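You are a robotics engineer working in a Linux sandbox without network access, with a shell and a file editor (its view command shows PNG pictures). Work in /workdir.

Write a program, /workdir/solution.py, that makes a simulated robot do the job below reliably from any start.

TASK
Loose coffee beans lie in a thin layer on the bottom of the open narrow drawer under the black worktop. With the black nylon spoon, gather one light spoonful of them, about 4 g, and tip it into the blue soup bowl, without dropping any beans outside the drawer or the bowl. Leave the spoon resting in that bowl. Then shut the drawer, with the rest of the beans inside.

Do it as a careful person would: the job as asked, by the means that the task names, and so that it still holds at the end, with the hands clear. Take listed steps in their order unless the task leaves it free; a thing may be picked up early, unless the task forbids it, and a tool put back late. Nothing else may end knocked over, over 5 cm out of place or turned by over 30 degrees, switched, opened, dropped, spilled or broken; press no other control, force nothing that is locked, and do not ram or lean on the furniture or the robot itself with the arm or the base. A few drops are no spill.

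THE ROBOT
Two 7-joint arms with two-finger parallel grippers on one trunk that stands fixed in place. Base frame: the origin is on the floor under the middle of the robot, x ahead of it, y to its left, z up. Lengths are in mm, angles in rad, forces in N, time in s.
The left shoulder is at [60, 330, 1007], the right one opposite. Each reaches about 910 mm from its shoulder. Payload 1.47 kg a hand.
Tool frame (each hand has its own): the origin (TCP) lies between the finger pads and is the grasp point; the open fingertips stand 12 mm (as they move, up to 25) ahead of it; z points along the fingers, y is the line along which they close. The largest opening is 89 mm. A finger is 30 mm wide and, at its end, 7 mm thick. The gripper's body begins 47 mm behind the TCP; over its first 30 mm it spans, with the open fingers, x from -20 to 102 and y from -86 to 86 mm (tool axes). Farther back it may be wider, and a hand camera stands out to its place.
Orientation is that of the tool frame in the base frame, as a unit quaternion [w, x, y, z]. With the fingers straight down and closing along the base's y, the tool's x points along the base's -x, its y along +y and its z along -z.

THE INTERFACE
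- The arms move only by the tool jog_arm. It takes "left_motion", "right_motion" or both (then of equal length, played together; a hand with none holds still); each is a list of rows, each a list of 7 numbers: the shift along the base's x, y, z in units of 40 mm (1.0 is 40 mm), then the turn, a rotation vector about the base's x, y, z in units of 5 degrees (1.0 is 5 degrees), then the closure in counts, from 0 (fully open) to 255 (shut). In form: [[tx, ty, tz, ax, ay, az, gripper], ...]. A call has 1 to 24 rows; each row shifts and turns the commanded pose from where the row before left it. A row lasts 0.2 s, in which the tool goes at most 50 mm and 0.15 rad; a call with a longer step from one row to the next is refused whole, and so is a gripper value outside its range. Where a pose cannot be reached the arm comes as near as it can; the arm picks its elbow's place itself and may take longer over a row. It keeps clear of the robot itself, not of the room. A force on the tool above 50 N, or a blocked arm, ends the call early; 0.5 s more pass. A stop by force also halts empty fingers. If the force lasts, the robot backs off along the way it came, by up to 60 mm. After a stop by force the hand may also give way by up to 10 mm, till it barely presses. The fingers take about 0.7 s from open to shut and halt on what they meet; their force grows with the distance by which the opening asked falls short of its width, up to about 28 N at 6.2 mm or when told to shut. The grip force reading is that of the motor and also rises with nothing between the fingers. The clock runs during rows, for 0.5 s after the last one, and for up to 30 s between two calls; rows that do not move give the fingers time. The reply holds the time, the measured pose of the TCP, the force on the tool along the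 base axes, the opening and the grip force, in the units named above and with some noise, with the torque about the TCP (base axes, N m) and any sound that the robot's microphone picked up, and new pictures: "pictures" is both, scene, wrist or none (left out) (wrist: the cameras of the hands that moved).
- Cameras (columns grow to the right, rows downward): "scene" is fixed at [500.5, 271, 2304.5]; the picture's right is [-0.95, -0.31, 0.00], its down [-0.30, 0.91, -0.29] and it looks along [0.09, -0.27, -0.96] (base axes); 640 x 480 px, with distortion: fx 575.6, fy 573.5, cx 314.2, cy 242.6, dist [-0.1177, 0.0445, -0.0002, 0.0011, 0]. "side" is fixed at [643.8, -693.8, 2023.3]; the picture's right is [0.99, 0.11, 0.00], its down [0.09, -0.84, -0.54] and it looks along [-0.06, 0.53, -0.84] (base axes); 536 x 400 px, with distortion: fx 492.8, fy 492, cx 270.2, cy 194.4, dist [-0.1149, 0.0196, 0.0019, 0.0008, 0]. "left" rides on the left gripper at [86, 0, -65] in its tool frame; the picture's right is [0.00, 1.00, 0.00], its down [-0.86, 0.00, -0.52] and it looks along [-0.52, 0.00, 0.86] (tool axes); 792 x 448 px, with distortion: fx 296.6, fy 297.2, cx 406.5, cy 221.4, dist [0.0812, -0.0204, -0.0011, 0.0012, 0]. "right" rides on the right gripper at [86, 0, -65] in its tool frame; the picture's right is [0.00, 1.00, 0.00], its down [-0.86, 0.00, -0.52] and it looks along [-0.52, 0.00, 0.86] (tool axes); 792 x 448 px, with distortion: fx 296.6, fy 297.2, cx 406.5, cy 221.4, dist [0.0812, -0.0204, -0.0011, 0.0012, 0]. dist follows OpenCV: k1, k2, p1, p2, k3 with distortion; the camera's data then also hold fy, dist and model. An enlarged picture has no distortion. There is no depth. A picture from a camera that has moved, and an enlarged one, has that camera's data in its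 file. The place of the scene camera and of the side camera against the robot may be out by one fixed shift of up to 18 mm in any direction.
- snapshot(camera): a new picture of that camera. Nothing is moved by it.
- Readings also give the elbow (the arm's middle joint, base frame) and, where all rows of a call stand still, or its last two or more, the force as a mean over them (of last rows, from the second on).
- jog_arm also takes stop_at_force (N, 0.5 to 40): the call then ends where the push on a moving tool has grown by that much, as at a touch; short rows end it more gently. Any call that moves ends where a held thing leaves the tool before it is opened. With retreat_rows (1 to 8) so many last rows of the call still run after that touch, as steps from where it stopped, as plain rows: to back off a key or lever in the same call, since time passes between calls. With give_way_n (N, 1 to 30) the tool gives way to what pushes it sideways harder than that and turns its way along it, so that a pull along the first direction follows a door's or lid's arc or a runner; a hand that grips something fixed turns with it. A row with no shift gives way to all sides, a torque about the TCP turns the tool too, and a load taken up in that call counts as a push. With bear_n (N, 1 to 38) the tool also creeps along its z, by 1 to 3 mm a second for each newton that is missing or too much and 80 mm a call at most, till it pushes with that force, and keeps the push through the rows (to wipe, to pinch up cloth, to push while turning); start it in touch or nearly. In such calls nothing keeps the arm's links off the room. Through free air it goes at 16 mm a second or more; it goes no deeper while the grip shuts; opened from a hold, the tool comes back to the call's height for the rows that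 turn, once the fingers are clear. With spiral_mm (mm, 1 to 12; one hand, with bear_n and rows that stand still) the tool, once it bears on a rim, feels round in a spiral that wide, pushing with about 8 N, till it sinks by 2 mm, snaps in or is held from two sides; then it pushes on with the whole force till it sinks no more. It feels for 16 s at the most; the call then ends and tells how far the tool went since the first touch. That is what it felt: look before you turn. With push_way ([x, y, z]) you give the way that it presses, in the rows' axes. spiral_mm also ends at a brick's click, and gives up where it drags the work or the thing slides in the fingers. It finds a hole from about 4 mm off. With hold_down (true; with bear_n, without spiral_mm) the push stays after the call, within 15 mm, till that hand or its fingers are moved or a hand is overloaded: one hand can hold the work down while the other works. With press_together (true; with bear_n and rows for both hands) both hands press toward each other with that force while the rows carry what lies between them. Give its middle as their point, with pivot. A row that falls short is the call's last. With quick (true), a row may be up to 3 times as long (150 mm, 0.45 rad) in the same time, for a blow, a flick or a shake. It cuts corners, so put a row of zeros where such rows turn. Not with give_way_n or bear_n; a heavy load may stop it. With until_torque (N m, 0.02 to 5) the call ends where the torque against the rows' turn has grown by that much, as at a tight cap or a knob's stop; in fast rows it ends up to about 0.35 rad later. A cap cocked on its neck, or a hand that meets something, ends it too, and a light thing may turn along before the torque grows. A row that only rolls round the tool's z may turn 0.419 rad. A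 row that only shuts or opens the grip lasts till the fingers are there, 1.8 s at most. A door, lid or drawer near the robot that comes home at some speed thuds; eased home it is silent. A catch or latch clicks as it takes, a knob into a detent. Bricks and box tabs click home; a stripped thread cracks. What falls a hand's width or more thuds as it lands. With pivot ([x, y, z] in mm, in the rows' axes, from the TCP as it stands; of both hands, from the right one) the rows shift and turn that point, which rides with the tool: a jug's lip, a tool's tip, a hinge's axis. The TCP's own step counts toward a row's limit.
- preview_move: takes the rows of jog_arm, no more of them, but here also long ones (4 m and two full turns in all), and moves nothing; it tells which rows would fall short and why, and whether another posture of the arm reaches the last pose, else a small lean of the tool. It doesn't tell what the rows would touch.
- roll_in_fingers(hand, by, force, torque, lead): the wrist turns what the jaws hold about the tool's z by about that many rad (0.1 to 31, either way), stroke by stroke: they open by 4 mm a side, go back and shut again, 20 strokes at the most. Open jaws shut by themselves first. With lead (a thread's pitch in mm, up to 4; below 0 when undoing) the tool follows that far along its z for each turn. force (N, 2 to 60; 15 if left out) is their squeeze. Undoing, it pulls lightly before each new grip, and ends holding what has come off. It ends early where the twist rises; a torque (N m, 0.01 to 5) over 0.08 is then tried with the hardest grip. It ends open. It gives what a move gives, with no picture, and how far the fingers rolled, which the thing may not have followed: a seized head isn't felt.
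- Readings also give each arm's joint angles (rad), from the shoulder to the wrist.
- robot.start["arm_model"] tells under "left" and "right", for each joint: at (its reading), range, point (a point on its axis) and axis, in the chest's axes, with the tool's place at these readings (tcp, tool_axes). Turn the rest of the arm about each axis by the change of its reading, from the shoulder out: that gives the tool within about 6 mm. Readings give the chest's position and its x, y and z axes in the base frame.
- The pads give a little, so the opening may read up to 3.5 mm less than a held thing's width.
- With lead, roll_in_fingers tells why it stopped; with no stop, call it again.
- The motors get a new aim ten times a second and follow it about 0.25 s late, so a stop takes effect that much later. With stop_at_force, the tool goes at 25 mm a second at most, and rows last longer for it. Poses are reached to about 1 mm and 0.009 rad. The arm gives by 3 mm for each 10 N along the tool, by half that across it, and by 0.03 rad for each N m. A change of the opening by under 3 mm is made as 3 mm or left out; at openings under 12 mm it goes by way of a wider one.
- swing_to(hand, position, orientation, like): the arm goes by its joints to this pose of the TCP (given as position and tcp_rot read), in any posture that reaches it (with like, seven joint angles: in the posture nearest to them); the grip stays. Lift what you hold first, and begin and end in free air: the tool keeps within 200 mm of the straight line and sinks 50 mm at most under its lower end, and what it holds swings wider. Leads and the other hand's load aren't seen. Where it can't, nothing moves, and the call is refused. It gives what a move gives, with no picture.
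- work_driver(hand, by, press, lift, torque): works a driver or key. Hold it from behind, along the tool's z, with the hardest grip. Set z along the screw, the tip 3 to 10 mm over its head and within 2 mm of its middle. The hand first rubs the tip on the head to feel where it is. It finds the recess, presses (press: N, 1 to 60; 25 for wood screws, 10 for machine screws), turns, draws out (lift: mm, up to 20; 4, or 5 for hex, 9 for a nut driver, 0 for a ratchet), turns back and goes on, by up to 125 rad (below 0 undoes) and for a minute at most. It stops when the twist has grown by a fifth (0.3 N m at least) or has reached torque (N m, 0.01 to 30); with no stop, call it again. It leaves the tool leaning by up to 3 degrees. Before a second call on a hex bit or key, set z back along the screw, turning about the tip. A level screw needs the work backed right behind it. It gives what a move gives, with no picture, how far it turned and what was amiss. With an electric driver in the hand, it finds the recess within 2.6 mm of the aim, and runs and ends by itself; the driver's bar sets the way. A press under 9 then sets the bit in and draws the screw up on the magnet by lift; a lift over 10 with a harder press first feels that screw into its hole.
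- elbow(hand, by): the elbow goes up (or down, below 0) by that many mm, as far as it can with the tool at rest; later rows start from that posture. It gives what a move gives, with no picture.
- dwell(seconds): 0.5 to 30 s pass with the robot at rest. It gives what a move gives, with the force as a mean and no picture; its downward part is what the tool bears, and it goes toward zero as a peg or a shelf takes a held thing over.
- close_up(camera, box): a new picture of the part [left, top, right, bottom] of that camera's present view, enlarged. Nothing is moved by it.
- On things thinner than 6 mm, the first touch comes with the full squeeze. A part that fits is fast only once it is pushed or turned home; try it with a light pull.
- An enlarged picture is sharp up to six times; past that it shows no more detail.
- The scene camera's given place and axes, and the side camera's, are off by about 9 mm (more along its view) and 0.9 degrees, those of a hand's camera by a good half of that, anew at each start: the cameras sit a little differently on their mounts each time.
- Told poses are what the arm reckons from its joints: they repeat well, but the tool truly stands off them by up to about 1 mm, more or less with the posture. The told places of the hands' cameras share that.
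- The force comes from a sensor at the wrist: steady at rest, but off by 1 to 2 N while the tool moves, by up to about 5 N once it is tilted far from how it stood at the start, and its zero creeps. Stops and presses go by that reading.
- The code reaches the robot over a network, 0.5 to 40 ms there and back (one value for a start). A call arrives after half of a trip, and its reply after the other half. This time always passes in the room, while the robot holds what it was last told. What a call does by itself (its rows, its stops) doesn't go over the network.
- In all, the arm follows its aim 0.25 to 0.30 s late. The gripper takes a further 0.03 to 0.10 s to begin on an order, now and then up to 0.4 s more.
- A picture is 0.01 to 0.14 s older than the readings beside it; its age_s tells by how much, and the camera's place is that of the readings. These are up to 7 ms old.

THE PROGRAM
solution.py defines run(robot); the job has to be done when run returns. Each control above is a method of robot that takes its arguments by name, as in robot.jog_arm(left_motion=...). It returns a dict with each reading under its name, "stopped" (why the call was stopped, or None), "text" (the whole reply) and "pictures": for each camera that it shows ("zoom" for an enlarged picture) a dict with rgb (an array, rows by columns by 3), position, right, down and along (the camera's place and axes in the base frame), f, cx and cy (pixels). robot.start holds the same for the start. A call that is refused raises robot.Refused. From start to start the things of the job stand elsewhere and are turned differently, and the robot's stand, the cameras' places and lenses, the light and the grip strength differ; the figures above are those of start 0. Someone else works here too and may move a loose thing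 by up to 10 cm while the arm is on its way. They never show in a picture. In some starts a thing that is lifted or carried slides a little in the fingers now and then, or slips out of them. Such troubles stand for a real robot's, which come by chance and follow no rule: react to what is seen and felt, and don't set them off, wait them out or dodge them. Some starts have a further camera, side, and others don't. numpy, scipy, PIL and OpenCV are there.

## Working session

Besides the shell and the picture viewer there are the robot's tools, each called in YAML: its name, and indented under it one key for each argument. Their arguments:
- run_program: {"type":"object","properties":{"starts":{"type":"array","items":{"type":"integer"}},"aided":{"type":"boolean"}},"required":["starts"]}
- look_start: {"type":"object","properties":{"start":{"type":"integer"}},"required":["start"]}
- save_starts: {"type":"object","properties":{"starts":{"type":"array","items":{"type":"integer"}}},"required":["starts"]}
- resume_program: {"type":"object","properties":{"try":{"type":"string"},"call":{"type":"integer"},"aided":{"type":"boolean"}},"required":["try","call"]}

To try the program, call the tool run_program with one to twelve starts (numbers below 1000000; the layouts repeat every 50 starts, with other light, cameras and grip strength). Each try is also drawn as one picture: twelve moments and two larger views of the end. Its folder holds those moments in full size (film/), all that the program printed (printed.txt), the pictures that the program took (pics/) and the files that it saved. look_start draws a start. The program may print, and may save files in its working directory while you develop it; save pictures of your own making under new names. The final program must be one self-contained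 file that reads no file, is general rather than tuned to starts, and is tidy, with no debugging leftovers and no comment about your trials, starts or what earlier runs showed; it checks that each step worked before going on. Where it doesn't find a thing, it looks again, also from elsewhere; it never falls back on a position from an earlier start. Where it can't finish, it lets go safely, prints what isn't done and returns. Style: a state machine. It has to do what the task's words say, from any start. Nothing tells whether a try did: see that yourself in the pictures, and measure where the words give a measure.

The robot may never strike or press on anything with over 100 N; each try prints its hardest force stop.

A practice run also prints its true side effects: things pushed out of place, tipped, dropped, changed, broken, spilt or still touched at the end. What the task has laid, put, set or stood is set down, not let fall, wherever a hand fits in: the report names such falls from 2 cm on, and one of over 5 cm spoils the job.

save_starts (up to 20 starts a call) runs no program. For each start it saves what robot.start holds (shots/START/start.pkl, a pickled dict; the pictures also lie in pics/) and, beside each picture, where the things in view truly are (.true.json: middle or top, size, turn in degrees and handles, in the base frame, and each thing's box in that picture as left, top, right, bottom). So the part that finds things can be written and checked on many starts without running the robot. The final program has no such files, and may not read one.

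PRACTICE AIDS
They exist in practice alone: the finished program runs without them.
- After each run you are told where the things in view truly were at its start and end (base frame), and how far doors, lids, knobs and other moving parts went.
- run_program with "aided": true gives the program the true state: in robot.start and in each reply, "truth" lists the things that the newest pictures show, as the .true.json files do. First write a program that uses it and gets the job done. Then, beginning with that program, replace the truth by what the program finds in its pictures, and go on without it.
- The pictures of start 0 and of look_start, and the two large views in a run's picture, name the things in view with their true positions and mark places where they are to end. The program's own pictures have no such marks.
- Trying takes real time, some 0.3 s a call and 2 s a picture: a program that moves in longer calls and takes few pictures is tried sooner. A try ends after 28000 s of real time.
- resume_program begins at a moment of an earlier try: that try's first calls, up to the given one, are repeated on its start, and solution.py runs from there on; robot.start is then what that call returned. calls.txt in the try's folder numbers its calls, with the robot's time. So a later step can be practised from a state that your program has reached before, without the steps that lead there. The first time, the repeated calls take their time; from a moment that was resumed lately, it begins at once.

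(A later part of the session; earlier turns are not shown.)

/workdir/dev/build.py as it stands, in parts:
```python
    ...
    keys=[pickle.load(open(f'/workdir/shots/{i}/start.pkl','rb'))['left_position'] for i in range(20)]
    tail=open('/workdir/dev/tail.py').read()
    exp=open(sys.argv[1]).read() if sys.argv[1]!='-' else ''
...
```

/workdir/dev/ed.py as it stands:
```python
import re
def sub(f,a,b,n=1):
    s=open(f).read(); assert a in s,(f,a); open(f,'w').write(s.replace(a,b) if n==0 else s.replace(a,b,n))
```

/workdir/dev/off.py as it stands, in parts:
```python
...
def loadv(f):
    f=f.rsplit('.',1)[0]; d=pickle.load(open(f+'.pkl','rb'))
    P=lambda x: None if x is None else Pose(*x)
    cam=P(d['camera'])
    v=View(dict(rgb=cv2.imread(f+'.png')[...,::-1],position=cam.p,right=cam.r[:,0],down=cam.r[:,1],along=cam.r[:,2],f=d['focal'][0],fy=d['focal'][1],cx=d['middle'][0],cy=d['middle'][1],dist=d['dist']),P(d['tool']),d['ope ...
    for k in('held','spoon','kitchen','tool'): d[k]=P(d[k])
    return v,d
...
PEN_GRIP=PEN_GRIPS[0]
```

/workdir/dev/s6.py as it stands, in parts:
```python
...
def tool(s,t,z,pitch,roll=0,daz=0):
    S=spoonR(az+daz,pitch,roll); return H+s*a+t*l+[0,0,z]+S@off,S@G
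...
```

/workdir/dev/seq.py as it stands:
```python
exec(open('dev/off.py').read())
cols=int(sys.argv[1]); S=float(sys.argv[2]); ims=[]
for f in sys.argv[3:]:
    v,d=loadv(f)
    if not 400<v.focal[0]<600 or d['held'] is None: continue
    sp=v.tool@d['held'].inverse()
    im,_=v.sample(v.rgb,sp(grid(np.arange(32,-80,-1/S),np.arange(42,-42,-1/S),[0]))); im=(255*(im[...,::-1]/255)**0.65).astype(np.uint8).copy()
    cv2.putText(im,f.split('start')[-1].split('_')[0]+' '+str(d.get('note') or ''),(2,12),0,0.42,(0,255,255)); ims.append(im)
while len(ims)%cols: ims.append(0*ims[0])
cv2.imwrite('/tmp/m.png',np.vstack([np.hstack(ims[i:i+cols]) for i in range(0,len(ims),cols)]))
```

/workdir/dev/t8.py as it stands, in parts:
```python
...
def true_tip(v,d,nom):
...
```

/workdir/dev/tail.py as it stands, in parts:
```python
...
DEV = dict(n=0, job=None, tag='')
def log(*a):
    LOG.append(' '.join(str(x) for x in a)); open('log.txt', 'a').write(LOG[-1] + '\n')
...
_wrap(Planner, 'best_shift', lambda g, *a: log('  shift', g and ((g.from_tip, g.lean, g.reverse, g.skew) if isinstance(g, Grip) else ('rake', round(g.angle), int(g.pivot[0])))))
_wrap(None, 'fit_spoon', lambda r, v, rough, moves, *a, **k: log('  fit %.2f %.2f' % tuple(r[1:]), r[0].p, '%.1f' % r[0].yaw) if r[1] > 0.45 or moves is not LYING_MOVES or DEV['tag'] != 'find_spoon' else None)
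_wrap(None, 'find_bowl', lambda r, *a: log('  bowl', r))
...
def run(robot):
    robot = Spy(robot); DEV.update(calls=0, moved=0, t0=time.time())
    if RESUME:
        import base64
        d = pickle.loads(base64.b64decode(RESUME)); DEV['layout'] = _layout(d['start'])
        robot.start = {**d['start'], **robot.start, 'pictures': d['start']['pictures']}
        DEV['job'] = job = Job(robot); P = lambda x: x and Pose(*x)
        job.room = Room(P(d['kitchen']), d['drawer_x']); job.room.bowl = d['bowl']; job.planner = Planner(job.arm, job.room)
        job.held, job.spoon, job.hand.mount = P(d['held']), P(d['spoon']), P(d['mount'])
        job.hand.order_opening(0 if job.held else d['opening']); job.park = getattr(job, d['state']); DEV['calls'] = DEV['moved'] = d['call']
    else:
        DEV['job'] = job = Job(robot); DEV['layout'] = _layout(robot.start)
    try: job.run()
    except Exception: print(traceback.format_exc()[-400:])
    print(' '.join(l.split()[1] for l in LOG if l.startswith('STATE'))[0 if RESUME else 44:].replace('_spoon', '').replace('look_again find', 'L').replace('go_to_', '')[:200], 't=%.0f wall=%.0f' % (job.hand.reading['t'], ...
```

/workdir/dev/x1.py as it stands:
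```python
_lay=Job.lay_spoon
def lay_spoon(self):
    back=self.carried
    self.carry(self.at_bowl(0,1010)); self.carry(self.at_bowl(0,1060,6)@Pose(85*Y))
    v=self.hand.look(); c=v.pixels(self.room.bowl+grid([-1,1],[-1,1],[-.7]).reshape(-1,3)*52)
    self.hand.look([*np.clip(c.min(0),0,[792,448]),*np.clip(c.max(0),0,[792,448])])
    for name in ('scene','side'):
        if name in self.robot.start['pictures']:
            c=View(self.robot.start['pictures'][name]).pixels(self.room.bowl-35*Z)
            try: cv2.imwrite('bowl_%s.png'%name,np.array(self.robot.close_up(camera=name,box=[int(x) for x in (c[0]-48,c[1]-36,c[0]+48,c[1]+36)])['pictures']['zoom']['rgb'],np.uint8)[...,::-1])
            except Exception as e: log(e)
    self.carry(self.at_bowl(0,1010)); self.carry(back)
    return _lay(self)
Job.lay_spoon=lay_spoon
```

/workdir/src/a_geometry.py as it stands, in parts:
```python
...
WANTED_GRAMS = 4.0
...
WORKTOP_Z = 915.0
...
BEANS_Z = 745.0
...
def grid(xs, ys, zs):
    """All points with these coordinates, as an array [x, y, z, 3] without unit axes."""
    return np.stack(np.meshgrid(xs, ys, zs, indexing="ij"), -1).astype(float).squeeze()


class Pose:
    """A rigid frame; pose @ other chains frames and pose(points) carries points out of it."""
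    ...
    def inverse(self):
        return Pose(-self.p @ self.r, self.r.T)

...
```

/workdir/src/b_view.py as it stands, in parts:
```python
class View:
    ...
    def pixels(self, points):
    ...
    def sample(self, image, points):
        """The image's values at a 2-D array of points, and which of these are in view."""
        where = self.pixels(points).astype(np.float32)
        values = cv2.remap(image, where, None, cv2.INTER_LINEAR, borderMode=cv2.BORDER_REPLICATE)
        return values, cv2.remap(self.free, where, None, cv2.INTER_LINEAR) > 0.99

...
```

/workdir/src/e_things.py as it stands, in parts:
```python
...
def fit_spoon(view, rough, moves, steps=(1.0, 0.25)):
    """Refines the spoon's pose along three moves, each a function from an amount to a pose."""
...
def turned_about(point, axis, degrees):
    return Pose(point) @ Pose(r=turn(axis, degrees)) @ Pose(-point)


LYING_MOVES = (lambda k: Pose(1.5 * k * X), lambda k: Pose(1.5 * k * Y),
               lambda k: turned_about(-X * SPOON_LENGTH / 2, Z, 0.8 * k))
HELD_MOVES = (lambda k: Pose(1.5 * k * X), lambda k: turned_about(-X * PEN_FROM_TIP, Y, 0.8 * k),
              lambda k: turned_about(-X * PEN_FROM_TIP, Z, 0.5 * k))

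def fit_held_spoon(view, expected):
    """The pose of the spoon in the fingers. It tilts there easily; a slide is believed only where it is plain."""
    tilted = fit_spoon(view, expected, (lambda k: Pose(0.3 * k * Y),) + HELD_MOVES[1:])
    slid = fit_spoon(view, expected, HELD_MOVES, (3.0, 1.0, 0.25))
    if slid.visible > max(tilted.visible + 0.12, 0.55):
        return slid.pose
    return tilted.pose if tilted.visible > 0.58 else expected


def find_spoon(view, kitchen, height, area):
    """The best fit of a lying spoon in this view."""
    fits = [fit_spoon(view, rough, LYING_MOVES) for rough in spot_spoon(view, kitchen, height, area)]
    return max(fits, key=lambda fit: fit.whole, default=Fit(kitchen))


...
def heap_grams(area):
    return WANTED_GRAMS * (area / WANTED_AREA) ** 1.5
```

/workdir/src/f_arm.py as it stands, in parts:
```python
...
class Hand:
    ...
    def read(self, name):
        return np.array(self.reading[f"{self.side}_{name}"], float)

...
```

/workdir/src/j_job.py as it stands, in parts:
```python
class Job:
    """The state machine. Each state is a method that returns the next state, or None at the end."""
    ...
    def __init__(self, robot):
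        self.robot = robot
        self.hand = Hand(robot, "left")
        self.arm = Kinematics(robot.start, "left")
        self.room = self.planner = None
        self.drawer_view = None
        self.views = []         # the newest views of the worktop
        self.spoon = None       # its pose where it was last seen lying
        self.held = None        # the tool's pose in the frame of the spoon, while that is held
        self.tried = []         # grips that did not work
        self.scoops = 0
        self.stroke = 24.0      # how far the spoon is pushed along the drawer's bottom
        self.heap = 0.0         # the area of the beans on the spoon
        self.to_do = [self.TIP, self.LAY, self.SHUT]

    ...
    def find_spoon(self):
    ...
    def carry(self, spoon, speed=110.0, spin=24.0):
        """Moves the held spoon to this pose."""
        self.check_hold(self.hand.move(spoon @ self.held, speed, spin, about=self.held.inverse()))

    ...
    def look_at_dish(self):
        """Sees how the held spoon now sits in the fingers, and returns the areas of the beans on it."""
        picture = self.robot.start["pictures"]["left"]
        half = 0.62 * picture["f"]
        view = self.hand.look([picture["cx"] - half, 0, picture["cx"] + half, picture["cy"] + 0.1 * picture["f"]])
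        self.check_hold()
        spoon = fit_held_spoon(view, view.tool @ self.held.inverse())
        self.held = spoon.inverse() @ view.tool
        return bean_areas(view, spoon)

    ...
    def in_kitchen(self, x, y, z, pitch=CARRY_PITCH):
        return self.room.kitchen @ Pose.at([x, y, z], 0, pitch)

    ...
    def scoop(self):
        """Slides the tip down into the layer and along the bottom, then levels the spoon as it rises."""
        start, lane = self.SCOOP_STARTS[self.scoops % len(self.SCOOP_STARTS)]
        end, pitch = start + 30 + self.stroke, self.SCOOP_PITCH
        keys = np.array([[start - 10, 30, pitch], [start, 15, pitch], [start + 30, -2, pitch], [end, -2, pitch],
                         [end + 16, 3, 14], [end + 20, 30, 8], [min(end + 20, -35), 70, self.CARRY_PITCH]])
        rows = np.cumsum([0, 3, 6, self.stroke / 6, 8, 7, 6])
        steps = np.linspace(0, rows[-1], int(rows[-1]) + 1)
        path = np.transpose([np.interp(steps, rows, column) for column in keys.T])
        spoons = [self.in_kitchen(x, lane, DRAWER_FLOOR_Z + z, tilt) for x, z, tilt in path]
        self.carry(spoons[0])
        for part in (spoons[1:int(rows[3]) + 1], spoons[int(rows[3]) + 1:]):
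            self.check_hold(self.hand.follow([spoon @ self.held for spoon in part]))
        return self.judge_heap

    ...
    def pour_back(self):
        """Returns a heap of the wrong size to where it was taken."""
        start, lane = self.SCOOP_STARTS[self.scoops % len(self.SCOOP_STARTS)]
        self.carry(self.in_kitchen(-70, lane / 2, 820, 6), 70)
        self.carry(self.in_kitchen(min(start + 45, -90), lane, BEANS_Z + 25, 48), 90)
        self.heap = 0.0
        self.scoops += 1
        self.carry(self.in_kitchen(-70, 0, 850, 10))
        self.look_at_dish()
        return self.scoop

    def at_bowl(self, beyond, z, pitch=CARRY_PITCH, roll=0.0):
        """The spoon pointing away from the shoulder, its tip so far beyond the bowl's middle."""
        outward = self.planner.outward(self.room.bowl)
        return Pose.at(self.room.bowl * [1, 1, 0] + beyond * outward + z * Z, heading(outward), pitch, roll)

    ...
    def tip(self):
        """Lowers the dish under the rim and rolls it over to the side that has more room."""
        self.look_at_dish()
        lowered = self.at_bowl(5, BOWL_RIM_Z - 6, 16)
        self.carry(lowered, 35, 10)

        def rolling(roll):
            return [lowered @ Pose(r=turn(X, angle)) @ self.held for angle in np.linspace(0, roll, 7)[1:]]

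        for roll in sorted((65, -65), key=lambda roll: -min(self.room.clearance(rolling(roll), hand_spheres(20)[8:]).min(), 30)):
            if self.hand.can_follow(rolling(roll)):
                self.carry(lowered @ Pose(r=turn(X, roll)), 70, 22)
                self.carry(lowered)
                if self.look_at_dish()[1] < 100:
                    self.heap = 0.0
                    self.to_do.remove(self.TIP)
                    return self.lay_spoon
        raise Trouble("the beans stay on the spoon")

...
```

View /tmp/m1.png

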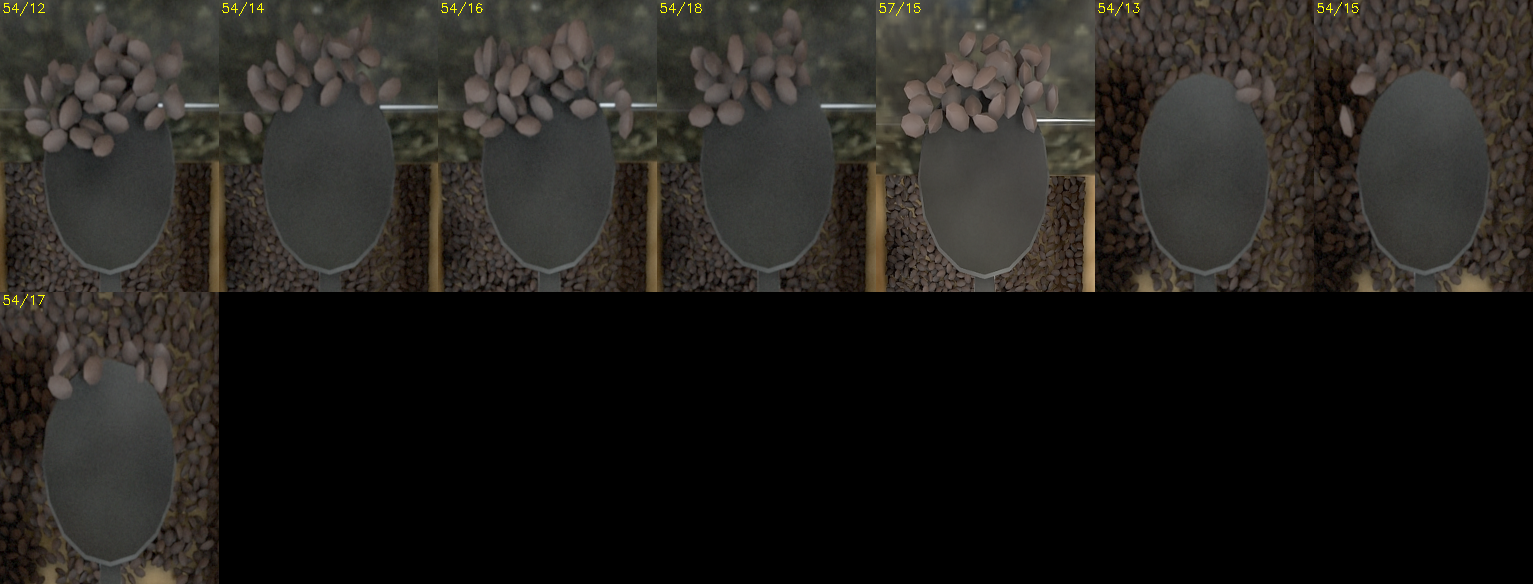

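View /tmp/m.png

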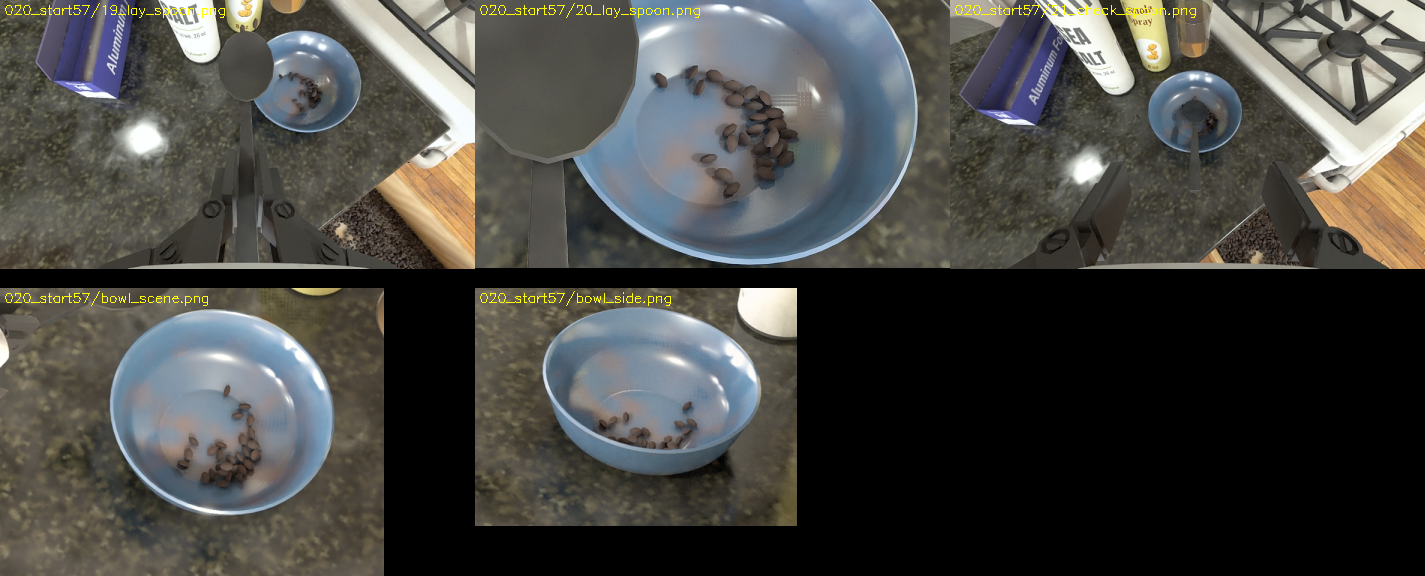

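```bash
cd /workdir && cat > /tmp/a.py <<'E'
exec(open('dev/ed.py').read())
f='src/j_job.py'
sub(f,"self.in_kitchen(min(start + 45, -90), lane, BEANS_Z + 25, 48), 90)","self.in_kitchen(-130, lane, BEANS_Z + 25, 44), 90)")
sub(f,'''        """Returns a heap of the wrong size to where it was taken."""
        start, lane = self.SCOOP_STARTS[self.scoops % len(self.SCOOP_STARTS)]''','''        """Returns a heap of the wrong size to the layer."""
        lane = self.SCOOP_STARTS[self.scoops % len(self.SCOOP_STARTS)][1]''')
sub('dev/tail.py',"or moves is not LYING_MOVES or DEV['tag'] != 'find_spoon' else None)","and moves is LYING_MOVES or moves is LYING_MOVES and DEV['tag'] != 'find_spoon' else moves is LYING_MOVES or log('  %.2f' % r[2]))")
E
python3 /tmp/a.py
cat > dev/x4.py <<'E'
Job.MOST_VISITS=20
def judge_heap(self):
    self.carry(self.in_kitchen(-28, 0, WORKTOP_Z + 40), 50, 10)
    DEV['note']='s%d'%self.stroke; a=[self.look_at_dish()[0]]
    self.carry(self.in_kitchen(-28, 0, 1000), 45, 10)
    y=380+15*self.scoops
    at=lambda p,r=0: self.room.kitchen@Pose.at([60,y,975],0,p,r)
    self.carry(self.in_kitchen(-28, y, 1000), 90, 10)
    if self.scoops in (0,1,2):
        for p in (4,12,18,24,30):
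            DEV['note']='p%d'%p; self.carry(at(p),60,10); a.append(self.look_at_dish()[0])
    self.carry(at(16)); self.carry(at(16,65)); self.carry(at(4)); DEV['note']='left'; a.append(self.look_at_dish()[0])
    log('AREAS',self.stroke,np.round(a))
    self.carry(self.in_kitchen(-40, y, 1000)); self.carry(self.in_kitchen(-40, 0, 1000)); self.carry(self.in_kitchen(-120, 0, 850, 12))
    self.scoops+=1; self.stroke=[24,30,20,15,18,18,18,18][self.scoops]
    if self.scoops<7: return self.scoop
    self.carry(self.in_kitchen(-120, 0, 770, 20))
Job.judge_heap=judge_heap
E
python3 dev/build.py dev/x4.py
```

```text
1412 lines
```

run_program:
  starts: [53,56,61]
  aided: true

```text
start 53: the program ran to its end; ended at 387 s after 167 calls; force stops 0; side effects: spilled 17 ml or g; pan spoon is still touched; something was spilt; picture: runs/021_start53/film.png
truly, at the start (base frame, mm): nylon spoon middle [841.0, 386.0, 919.0], turned -139.0 degrees; narrow cabinet drawer middle [424.0, -128.0, 767.0], slid to 420.0 (shut 0.0, open 430.0); soup bowl middle [790.0, 36.0, 943.0], turned 101.0 degrees
truly, at the end (base frame, mm): nylon spoon middle [414.0, -127.0, 798.0], turned -87.0 degrees; narrow cabinet drawer middle [424.0, -128.0, 767.0], slid to 420.0 (shut 0.0, open 430.0); soup bowl middle [790.0, 36.0, 943.0], turned 101.0 degrees; dishwasher start button middle [590.0, 89.0, 805.0], slid to -0.0 (shut 0.0, open 2.0); dishwasher cycle button middle [588.0, 153.0, 812.0], slid to -0.0 (shut 0.0, open 2.0); front left burner knob middle [593.0, -461.0, 842.0], turned to 0.0 degrees (shut 0.0, open 200.0); striped tea towel middle [547.0, -460.0, 609.0], its own corners [[532.0, -373.0, 416.0], [542.0, -544.0, 411.0], [555.0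, -548.0, 473.0], [560.0, -373.0, 477.0]], 8% lying open
truly, parts that move: narrow cabinet drawer slides from 0 (shut) to 430 (open) mm: 420 at the start, 420 to 420 on the way, 420 at the end; dishwasher cycle button slides from 0 (shut) to 2 (open) mm: -0 at the start, -0 to -0 on the way, -0 at the end; dishwasher dry button slides from 0 (shut) to 2 (open) mm: -0 at the start, -0 to -0 on the way, -0 at the end; dishwasher start button slides from 0 (shut) to 2 (open) mm: -0 at the start, -0 to -0 on the way, -0 at the end; front left burner knob turns from 0 (shut) to 200 (open) degrees: 0 at the start, 0 to 0 on the way, 0 at the end; foil box lid turns from 0 (shut) to 130 (open) degrees: 58 at the start, 58 to 58 on the way, 58 at the end; sign slider slides from 0 (shut) to 88 (open) mm: -0 at the start, -0 to -0 on the way, -0 at the end; back left burner knob turns from 0 (shut) to 200 (open) degrees: 0 at the start, 0 to 0 on the way, 0 at the end
 take drawer scoop judge_heap scoop judge_heap scoop judge_heap scoop judge_heap scoop judge_heap scoop judge_heap scoop judge_heap t=387 wall=1866

start 56: the program ran to its end; ended at 380 s after 168 calls; force stops 0; side effects: spilled 17 ml or g; pan spoon is still touched; something was spilt; picture: runs/021_start56/film.png
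truly, at the start (base frame, mm): nylon spoon middle [781.0, 242.0, 919.0], turned -42.0 degrees; narrow cabinet drawer middle [427.0, -95.0, 767.0], slid to 420.0 (shut 0.0, open 430.0); soup bowl middle [757.0, -125.0, 943.0], turned 139.0 degrees
truly, at the end (base frame, mm): nylon spoon middle [418.0, -95.0, 800.0], turned -84.0 degrees; narrow cabinet drawer middle [427.0, -95.0, 767.0], slid to 420.0 (shut 0.0, open 430.0); soup bowl middle [757.0, -125.0, 943.0], turned 139.0 degrees; dishwasher start button middle [584.0, 129.0, 805.0], slid to -0.0 (shut 0.0, open 2.0); dishwasher dry button middle [581.0, 163.0, 805.0], slid to -0.0 (shut 0.0, open 2.0); dishwasher cycle button middle [579.0, 193.0, 812.0], slid to -0.0 (shut 0.0, open 2.0); front left burner knob middle [610.0, -421.0, 842.0], turned to 0.0 degrees (shut 0.0, open 200.0); striped tea towel middle [564.0, -421.0, 609.0], its own corners [[545.0, -335.0, 416.0], [562.0, -506.0, 411.0], [575.0, -510.0, 473.0], [573.0, -334.0, 477.0]], 8% lying open
truly, parts that move: narrow cabinet drawer slides from 0 (shut) to 430 (open) mm: 420 at the start, 420 to 420 on the way, 420 at the end; dishwasher cycle button slides from 0 (shut) to 2 (open) mm: -0 at the start, -0 to -0 on the way, -0 at the end; dishwasher dry button slides from 0 (shut) to 2 (open) mm: -0 at the start, -0 to -0 on the way, -0 at the end; dishwasher start button slides from 0 (shut) to 2 (open) mm: -0 at the start, -0 to -0 on the way, -0 at the end; front left burner knob turns from 0 (shut) to 200 (open) degrees: 0 at the start, 0 to 0 on the way, 0 at the end; foil box lid turns from 0 (shut) to 130 (open) degrees: 58 at the start, 58 to 58 on the way, 58 at the end; sign slider slides from 0 (shut) to 88 (open)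 mm: -0 at the start, -0 to -0 on the way, -0 at the end; back left burner knob turns from 0 (shut) to 200 (open) degrees: 0 at the start, 0 to 0 on the way, 0 at the end
 take drawer scoop judge_heap scoop judge_heap scoop judge_heap scoop judge_heap scoop judge_heap scoop judge_heap scoop judge_heap t=380 wall=1841

start 61: the program ran to its end; ended at 374 s after 168 calls; force stops 0; side effects: spilled 19 ml or g; pan spoon is still touched; something was spilt; picture: runs/021_start61/film.png
truly, at the start (base frame, mm): nylon spoon middle [688.0, 131.0, 919.0], turned -173.0 degrees; narrow cabinet drawer middle [419.0, -128.0, 767.0], slid to 420.0 (shut 0.0, open 430.0); soup bowl middle [715.0, -181.0, 943.0], turned -163.0 degrees
truly, at the end (base frame, mm): nylon spoon middle [408.0, -125.0, 799.0], turned -89.0 degrees; narrow cabinet drawer middle [419.0, -128.0, 767.0], slid to 420.0 (shut 0.0, open 430.0); soup bowl middle [715.0, -181.0, 943.0], turned -163.0 degrees; dishwasher start button middle [589.0, 87.0, 805.0], slid to -0.0 (shut 0.0, open 2.0); dishwasher dry button middle [588.0, 121.0, 805.0], slid to -0.0 (shut 0.0, open 2.0); dishwasher cycle button middle [587.0, 151.0, 812.0], slid to -0.0 (shut 0.0, open 2.0); front left burner knob middle [583.0, -464.0, 842.0], turned to 0.0 degrees (shut 0.0, open 200.0); striped tea towel middle [537.0, -462.0, 609.0], its own corners [[523.0, -374.0, 416.0], [530.0, -546.0, 411.0], [543.0, -551.0, 473.0], [551.0, -375.0, 477.0]], 8% lying open
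truly, parts that move: narrow cabinet drawer slides from 0 (shut) to 430 (open) mm: 420 at the start, 420 to 420 on the way, 420 at the end; dishwasher start button slides from 0 (shut) to 2 (open) mm: -0 at the start, -0 to -0 on the way, -0 at the end; dishwasher dry button slides from 0 (shut) to 2 (open) mm: -0 at the start, -0 to -0 on the way, -0 at the end; dishwasher cycle button slides from 0 (shut) to 2 (open) mm: -0 at the start, -0 to -0 on the way, -0 at the end; front left burner knob turns from 0 (shut) to 200 (open) degrees: 0 at the start, 0 to 0 on the way, 0 at the end; foil box lid turns from 0 (shut) to 130 (open) degrees: 58 at the start, 58 to 58 on the way, 58 at the end; sign slider slides from 0 (shut) to 88 (open) mm: -0 at the start, -0 to -0 on the way, -0 at the end; back left burner knob turns from 0 (shut) to 200 (open) degrees: 0 at the start, 0 to 0 on the way, 0 at the end
 take drawer scoop judge_heap scoop judge_heap scoop judge_heap scoop judge_heap scoop judge_heap scoop judge_heap scoop judge_heap t=374 wall=1817
```

```bash
cd /workdir && for s in 53 56 61; do grep -h AREAS runs/021_start$s/log.txt | tr -s ' ' | tr '\n' ' '; echo; grep -h "in hand" runs/021_start$s/log.txt | awk '{printf "%s/%s ", $4,$7}' | cut -c1-600; echo; done; python3 dev/seq.py 14 1.3 $(ls runs/021_start53/*judge*.pkl | head -28) $(ls runs/021_start56/*judge*.pkl | head -28)  $(ls runs/021_start61/*judge*.pkl | head -28)
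```

```text
AREAS 24.0 [1566. 1447. 1287. 1187. 954. 929. 492.] AREAS 30 [1074. 1159. 1057. 996. 919. 872. 666.] AREAS 20 [1106. 1623. 1408. 1268. 1163. 1068. 793.] AREAS 15 [1313. 943.] AREAS 18 [561. 822.] AREAS 18 [510. 659.] AREAS 18 [1086. 482.] 
-0.0/-0.5 -0.0/0.0 -0.0/0.0 -0.0/2.4 -0.0/2.4 -0.1/3.9 -0.1/4.3 -0.1/3.4 -0.0/2.9 -0.0/2.9 -0.1/4.8 -0.1/4.8 -0.1/5.8 2.6/1.2 2.6/1.2 2.6/0.7 2.6/0.7 2.3/-9.4 2.6/0.7 2.6/2.1 2.6/0.2 2.6/0.7 2.6/-0.8 2.6/-0.8 2.6/-0.8 2.6/-0.8 2.6/-1.3 2.6/-1.3 2.6/-0.8 2.6/-0.8 2.6/0.2 

AREAS 24.0 [1658. 1553. 1358. 1054. 936. 817. 608.] AREAS 30 [1302. 1292. 1238. 1168. 1251. 1216. 985.] AREAS 20 [1357. 1878. 1797. 1579. 1462. 1426. 916.] AREAS 15 [1414. 866.] AREAS 18 [610. 839.] AREAS 18 [281. 655.] AREAS 18 [919. 718.] 
-0.0/-1.0 -0.0/-0.5 -0.0/-0.5 -0.0/0.0 -0.0/2.9 -0.0/1.4 -0.0/2.4 -0.0/1.4 -0.0/1.0 -0.0/1.0 -0.4/9.1 -0.1/3.4 -0.1/3.9 2.2/2.5 2.2/2.1 2.2/0.6 2.2/0.6 2.1/-4.7 2.1/-4.2 2.1/3.5 2.1/2.5 2.1/2.5 2.2/1.6 2.2/1.6 2.1/2.1 2.1/2.1 2.1/4.5 2.0/6.4 2.0/5.9 2.0/5.9 2.0/6.9 

AREAS 24.0 [1631. 1500. 1309. 1213. 1244. 1154. 384.] AREAS 30 [1694. 1768. 1747. 1668. 1681. 1487. 930.] AREAS 20 [1295. 1638. 1834. 1596. 1378. 1507. 1002.] AREAS 15 [1336. 1200.] AREAS 18 [606. 900.] AREAS 18 [211. 704.] AREAS 18 [1158. 663.] 
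-0.0/-1.4 -0.0/-1.4 -0.0/-1.4 -0.0/0.5 -0.0/1.9 -0.0/1.9 -0.3/7.2 -0.1/0.5 -0.1/1.0 -0.1/1.0 -0.1/1.0 -0.1/4.3 3.2/-4.6 3.2/-4.6 3.3/0.2 3.3/-1.2 3.3/-1.2 3.3/-1.2 3.3/-1.7 3.2/-1.7 3.2/-3.2 3.2/-1.7 3.2/-1.7 3.2/-1.7 3.2/-2.7 3.2/-2.7 3.2/-3.7 3.2/-3.7 3.2/-4.1 3.2/-4.1 3.1/-4.6 
```

View /tmp/m.png

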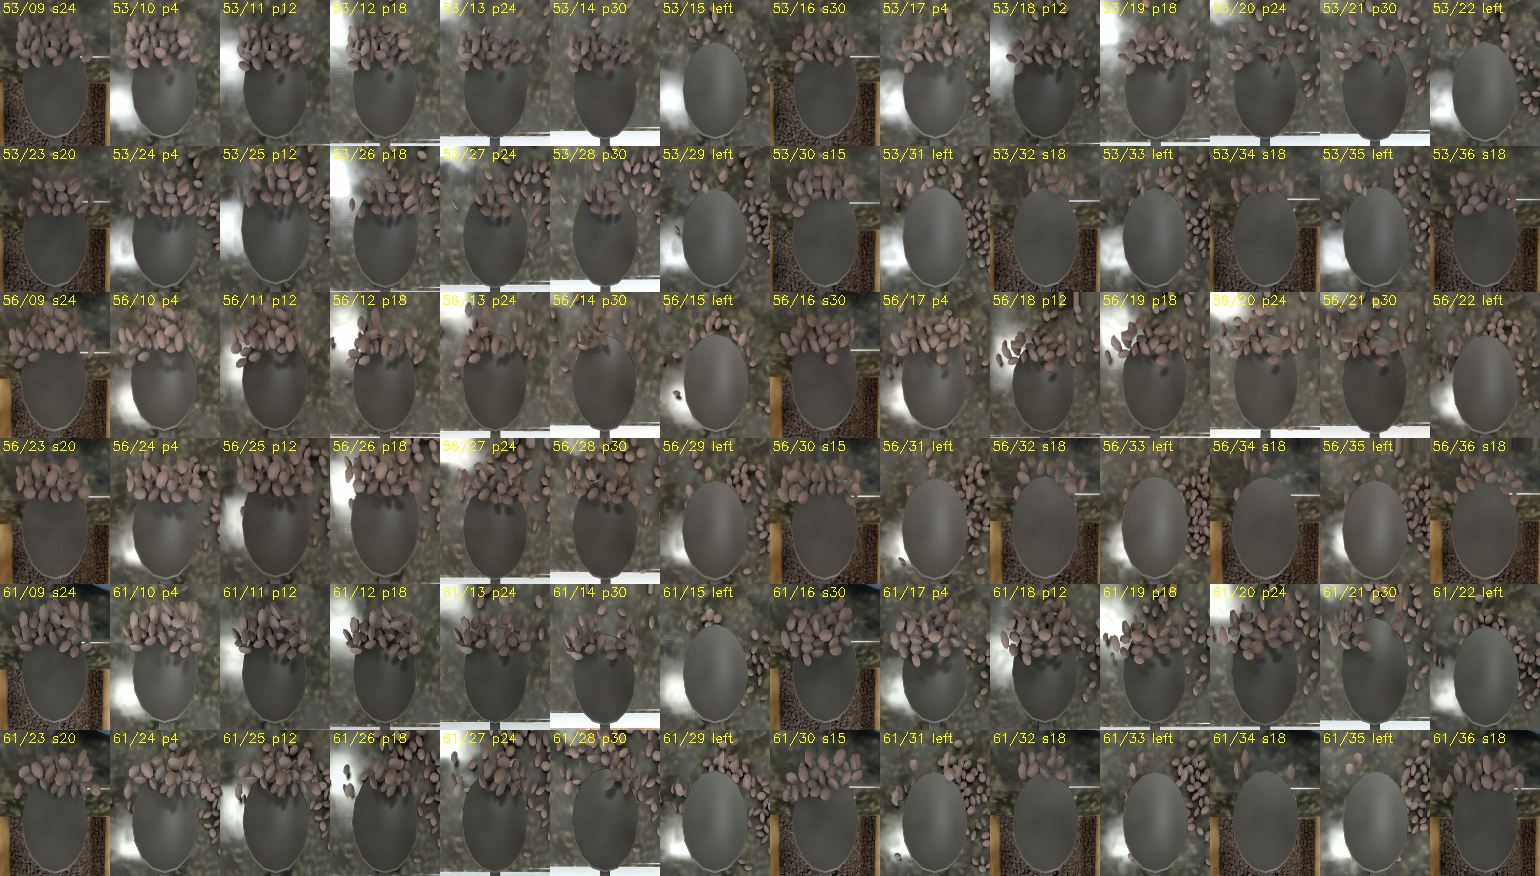

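```bash
cd /workdir && cat > /tmp/b.py <<'E'
import sys; mode=sys.argv[1]
exec(open('dev/t8.py').read().split("if __name__")[0])
fs=[f for R in glob.glob('runs/021_*')+glob.glob('runs/016_*') for f in sorted(glob.glob(R+'/*.pkl'))[:-1]]
res=[]
rng=np.random.default_rng(0)
for f in fs:
    v,d=loadv(f)
    if not 400<v.focal[0]<600 or (d.get('note') or 's')[0] in 'pl': continue
    nom=v.tool@PEN_GRIP.held.inverse(); z,_=true_tip(v,d,PEN_GRIP.held)
    if mode=='mask':
        r,g,b=np.moveaxis(np.log(cv2.GaussianBlur(v.rgb,(0,0),2)+6),2,0); t=r-g
        t0=np.median(v.sample(t,nom(grid(range(-68,-48),range(-10,11),[0])))[0])
        front=np.zeros(v.free.shape,np.uint8); cv2.fillConvexPoly(front,cv2.convexHull(v.pixels(nom(grid([-26,60],[-60,60],[0]).reshape(-1,3))).astype(np.int32)),1)
        v.free=v.free*(1-front)
    a=fit_spoon(v,nom,(lambda k: Pose(0.3*k*Y),)+HELD_MOVES[1:]); 
    off=nom@Pose(rng.uniform(-10,10)*X)@turned_about(-138*X,Y,rng.uniform(-5,5))
    b=fit_spoon(v,off,HELD_MOVES,(3,1,.25))
    eb=(nom.inverse()@b.pose).p
    res.append(((nom.inverse()@a.pose).p[2]-z,a.visible,eb[0],eb[2]-z,b.visible))
res=np.array(res); print(mode,len(res)); print(np.nanpercentile(res,[0,3,10,50,90,97,100],axis=0))
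E
export OMP_NUM_THREADS=1; python3 /tmp/b.py plain > /tmp/o0 & python3 /tmp/b.py mask > /tmp/o1; wait; cat /tmp/o0 /tmp/o1
```

```text
plain 107
[[ -4.33   0.37 -15.09 -36.51   0.19]
 [ -3.52   0.4  -11.51 -22.63   0.27]
 [ -2.89   0.43  -3.93  -7.35   0.4 ]
 [ -0.72   0.62   0.45  -0.96   0.59]
 [  1.36   0.88   3.41   9.95   0.88]
 [  5.32   0.93   5.76  17.66   0.92]
 [  7.7    0.97   7.91  24.3    0.97]]
mask 107
[[ -5.05   0.43 -19.85 -12.8    0.28]
 [ -3.6    0.51  -2.98  -8.41   0.48]
 [ -2.98   0.56  -1.59  -4.95   0.55]
 [ -0.22   0.68   0.38  -1.11   0.69]
 [  4.58   0.9    2.84   5.88   0.9 ]
 [  7.23   0.97   3.9    8.6    0.95]
 [  8.66   0.98   4.9   15.44   0.98]]
```

```bash
cd /workdir && cat > /tmp/a.py <<'E'
exec(open('dev/ed.py').read())
f='src/e_things.py'
s=open(f).read()
i=s.index('def fit_held_spoon'); j=s.index('def find_spoon(view')
s=s[:i]+'''def fit_held_spoon(view, expected, loaded):
    """The pose of the spoon in the fingers. A slide is believed only where it is plain, and so is a
    tilt while beans hide the tip."""
    steps = (0.6, 0.2) if loaded else (1.0, 0.25)
    tilted = fit_spoon(view, expected, (lambda k: Pose(0.3 * k * Y),) + HELD_MOVES[1:], steps)
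    slid = max((fit_spoon(view, expected, HELD_MOVES, steps) for steps in ((1.5, 0.4), (3.0, 1.0, 0.25))),
               key=lambda fit: fit.visible)
    if slid.visible > max(tilted.visible + 0.17, 0.5):
        return slid.pose
    return tilted.pose if tilted.visible > 0.55 and not loaded else expected


'''+s[j:]
open(f,'w').write(s)
f='src/j_job.py'
sub(f,"fit_held_spoon(view, view.tool @ self.held.inverse())","fit_held_spoon(view, view.tool @ self.held.inverse(), self.loaded)")
sub(f,"        self.heap = 0.0         # the area of the beans on the spoon\n","        self.loaded = False\n        self.heaps_judged = 0\n        self.shed_pitch = 0.0\n")
sub(f,"                    self.heap = 0.0\n","")
sub(f,"                self.carry(lowered)\n","                self.carry(lowered)\n                self.loaded = False\n")
s=open(f).read()
i=s.index('        return self.judge_heap'); j=s.index('    def at_bowl')
s=s[:i]+'''        self.loaded, self.shed_pitch = True, 8.0
        self.scoops += 1
        return self.judge_heap

    def judge_heap(self):
        """Measures the heap over the drawer, with the dark worktop behind it."""
        self.carry(self.in_kitchen(-28, 0, WORKTOP_Z + 40), 50, 10)
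        excess = heap_grams(self.look_at_dish()[0]) - WANTED_GRAMS
        self.heaps_judged += 1
        if abs(excess) < 0.4 + 0.08 * self.heaps_judged:
            self.carry(self.in_kitchen(-28, 0, self.CARRY_Z), 45, 10)
            return self.go_to_bowl
        if excess > 0:
            self.shed_pitch = min(self.shed_pitch + 3 + 3 * excess, 40)
            return self.shed
        self.stroke = min(self.stroke - 4 * excess, 55)
        self.carry(self.in_kitchen(-70, 0, 830, 8), 70)
        return self.scoop

    def shed(self):
        """Lets some beans roll off the tip, low over the layer."""
        self.carry(self.in_kitchen(-60, 0, 825, 6), 70)
        self.carry(self.in_kitchen(-100, 0, 785, self.shed_pitch), 50, 10)
        self.carry(self.in_kitchen(-60, 0, 825), 50, 12)
        return self.judge_heap

'''+s[j:]
open(f,'w').write(s)
sub('dev/tail.py',".replace('go_to_', '')",".replace('go_to_', '').replace(' judge_heap', '').replace('bowl tip lay check shut_drawer ease_home', 'END')")
sub('dev/x1.py',"for name in ('scene','side')","for name in ('scene',)")
E
python3 /tmp/a.py; python3 dev/build.py dev/x1.py; grep -n "self.heap\b" src/*.py
```

```text
1415 lines
```

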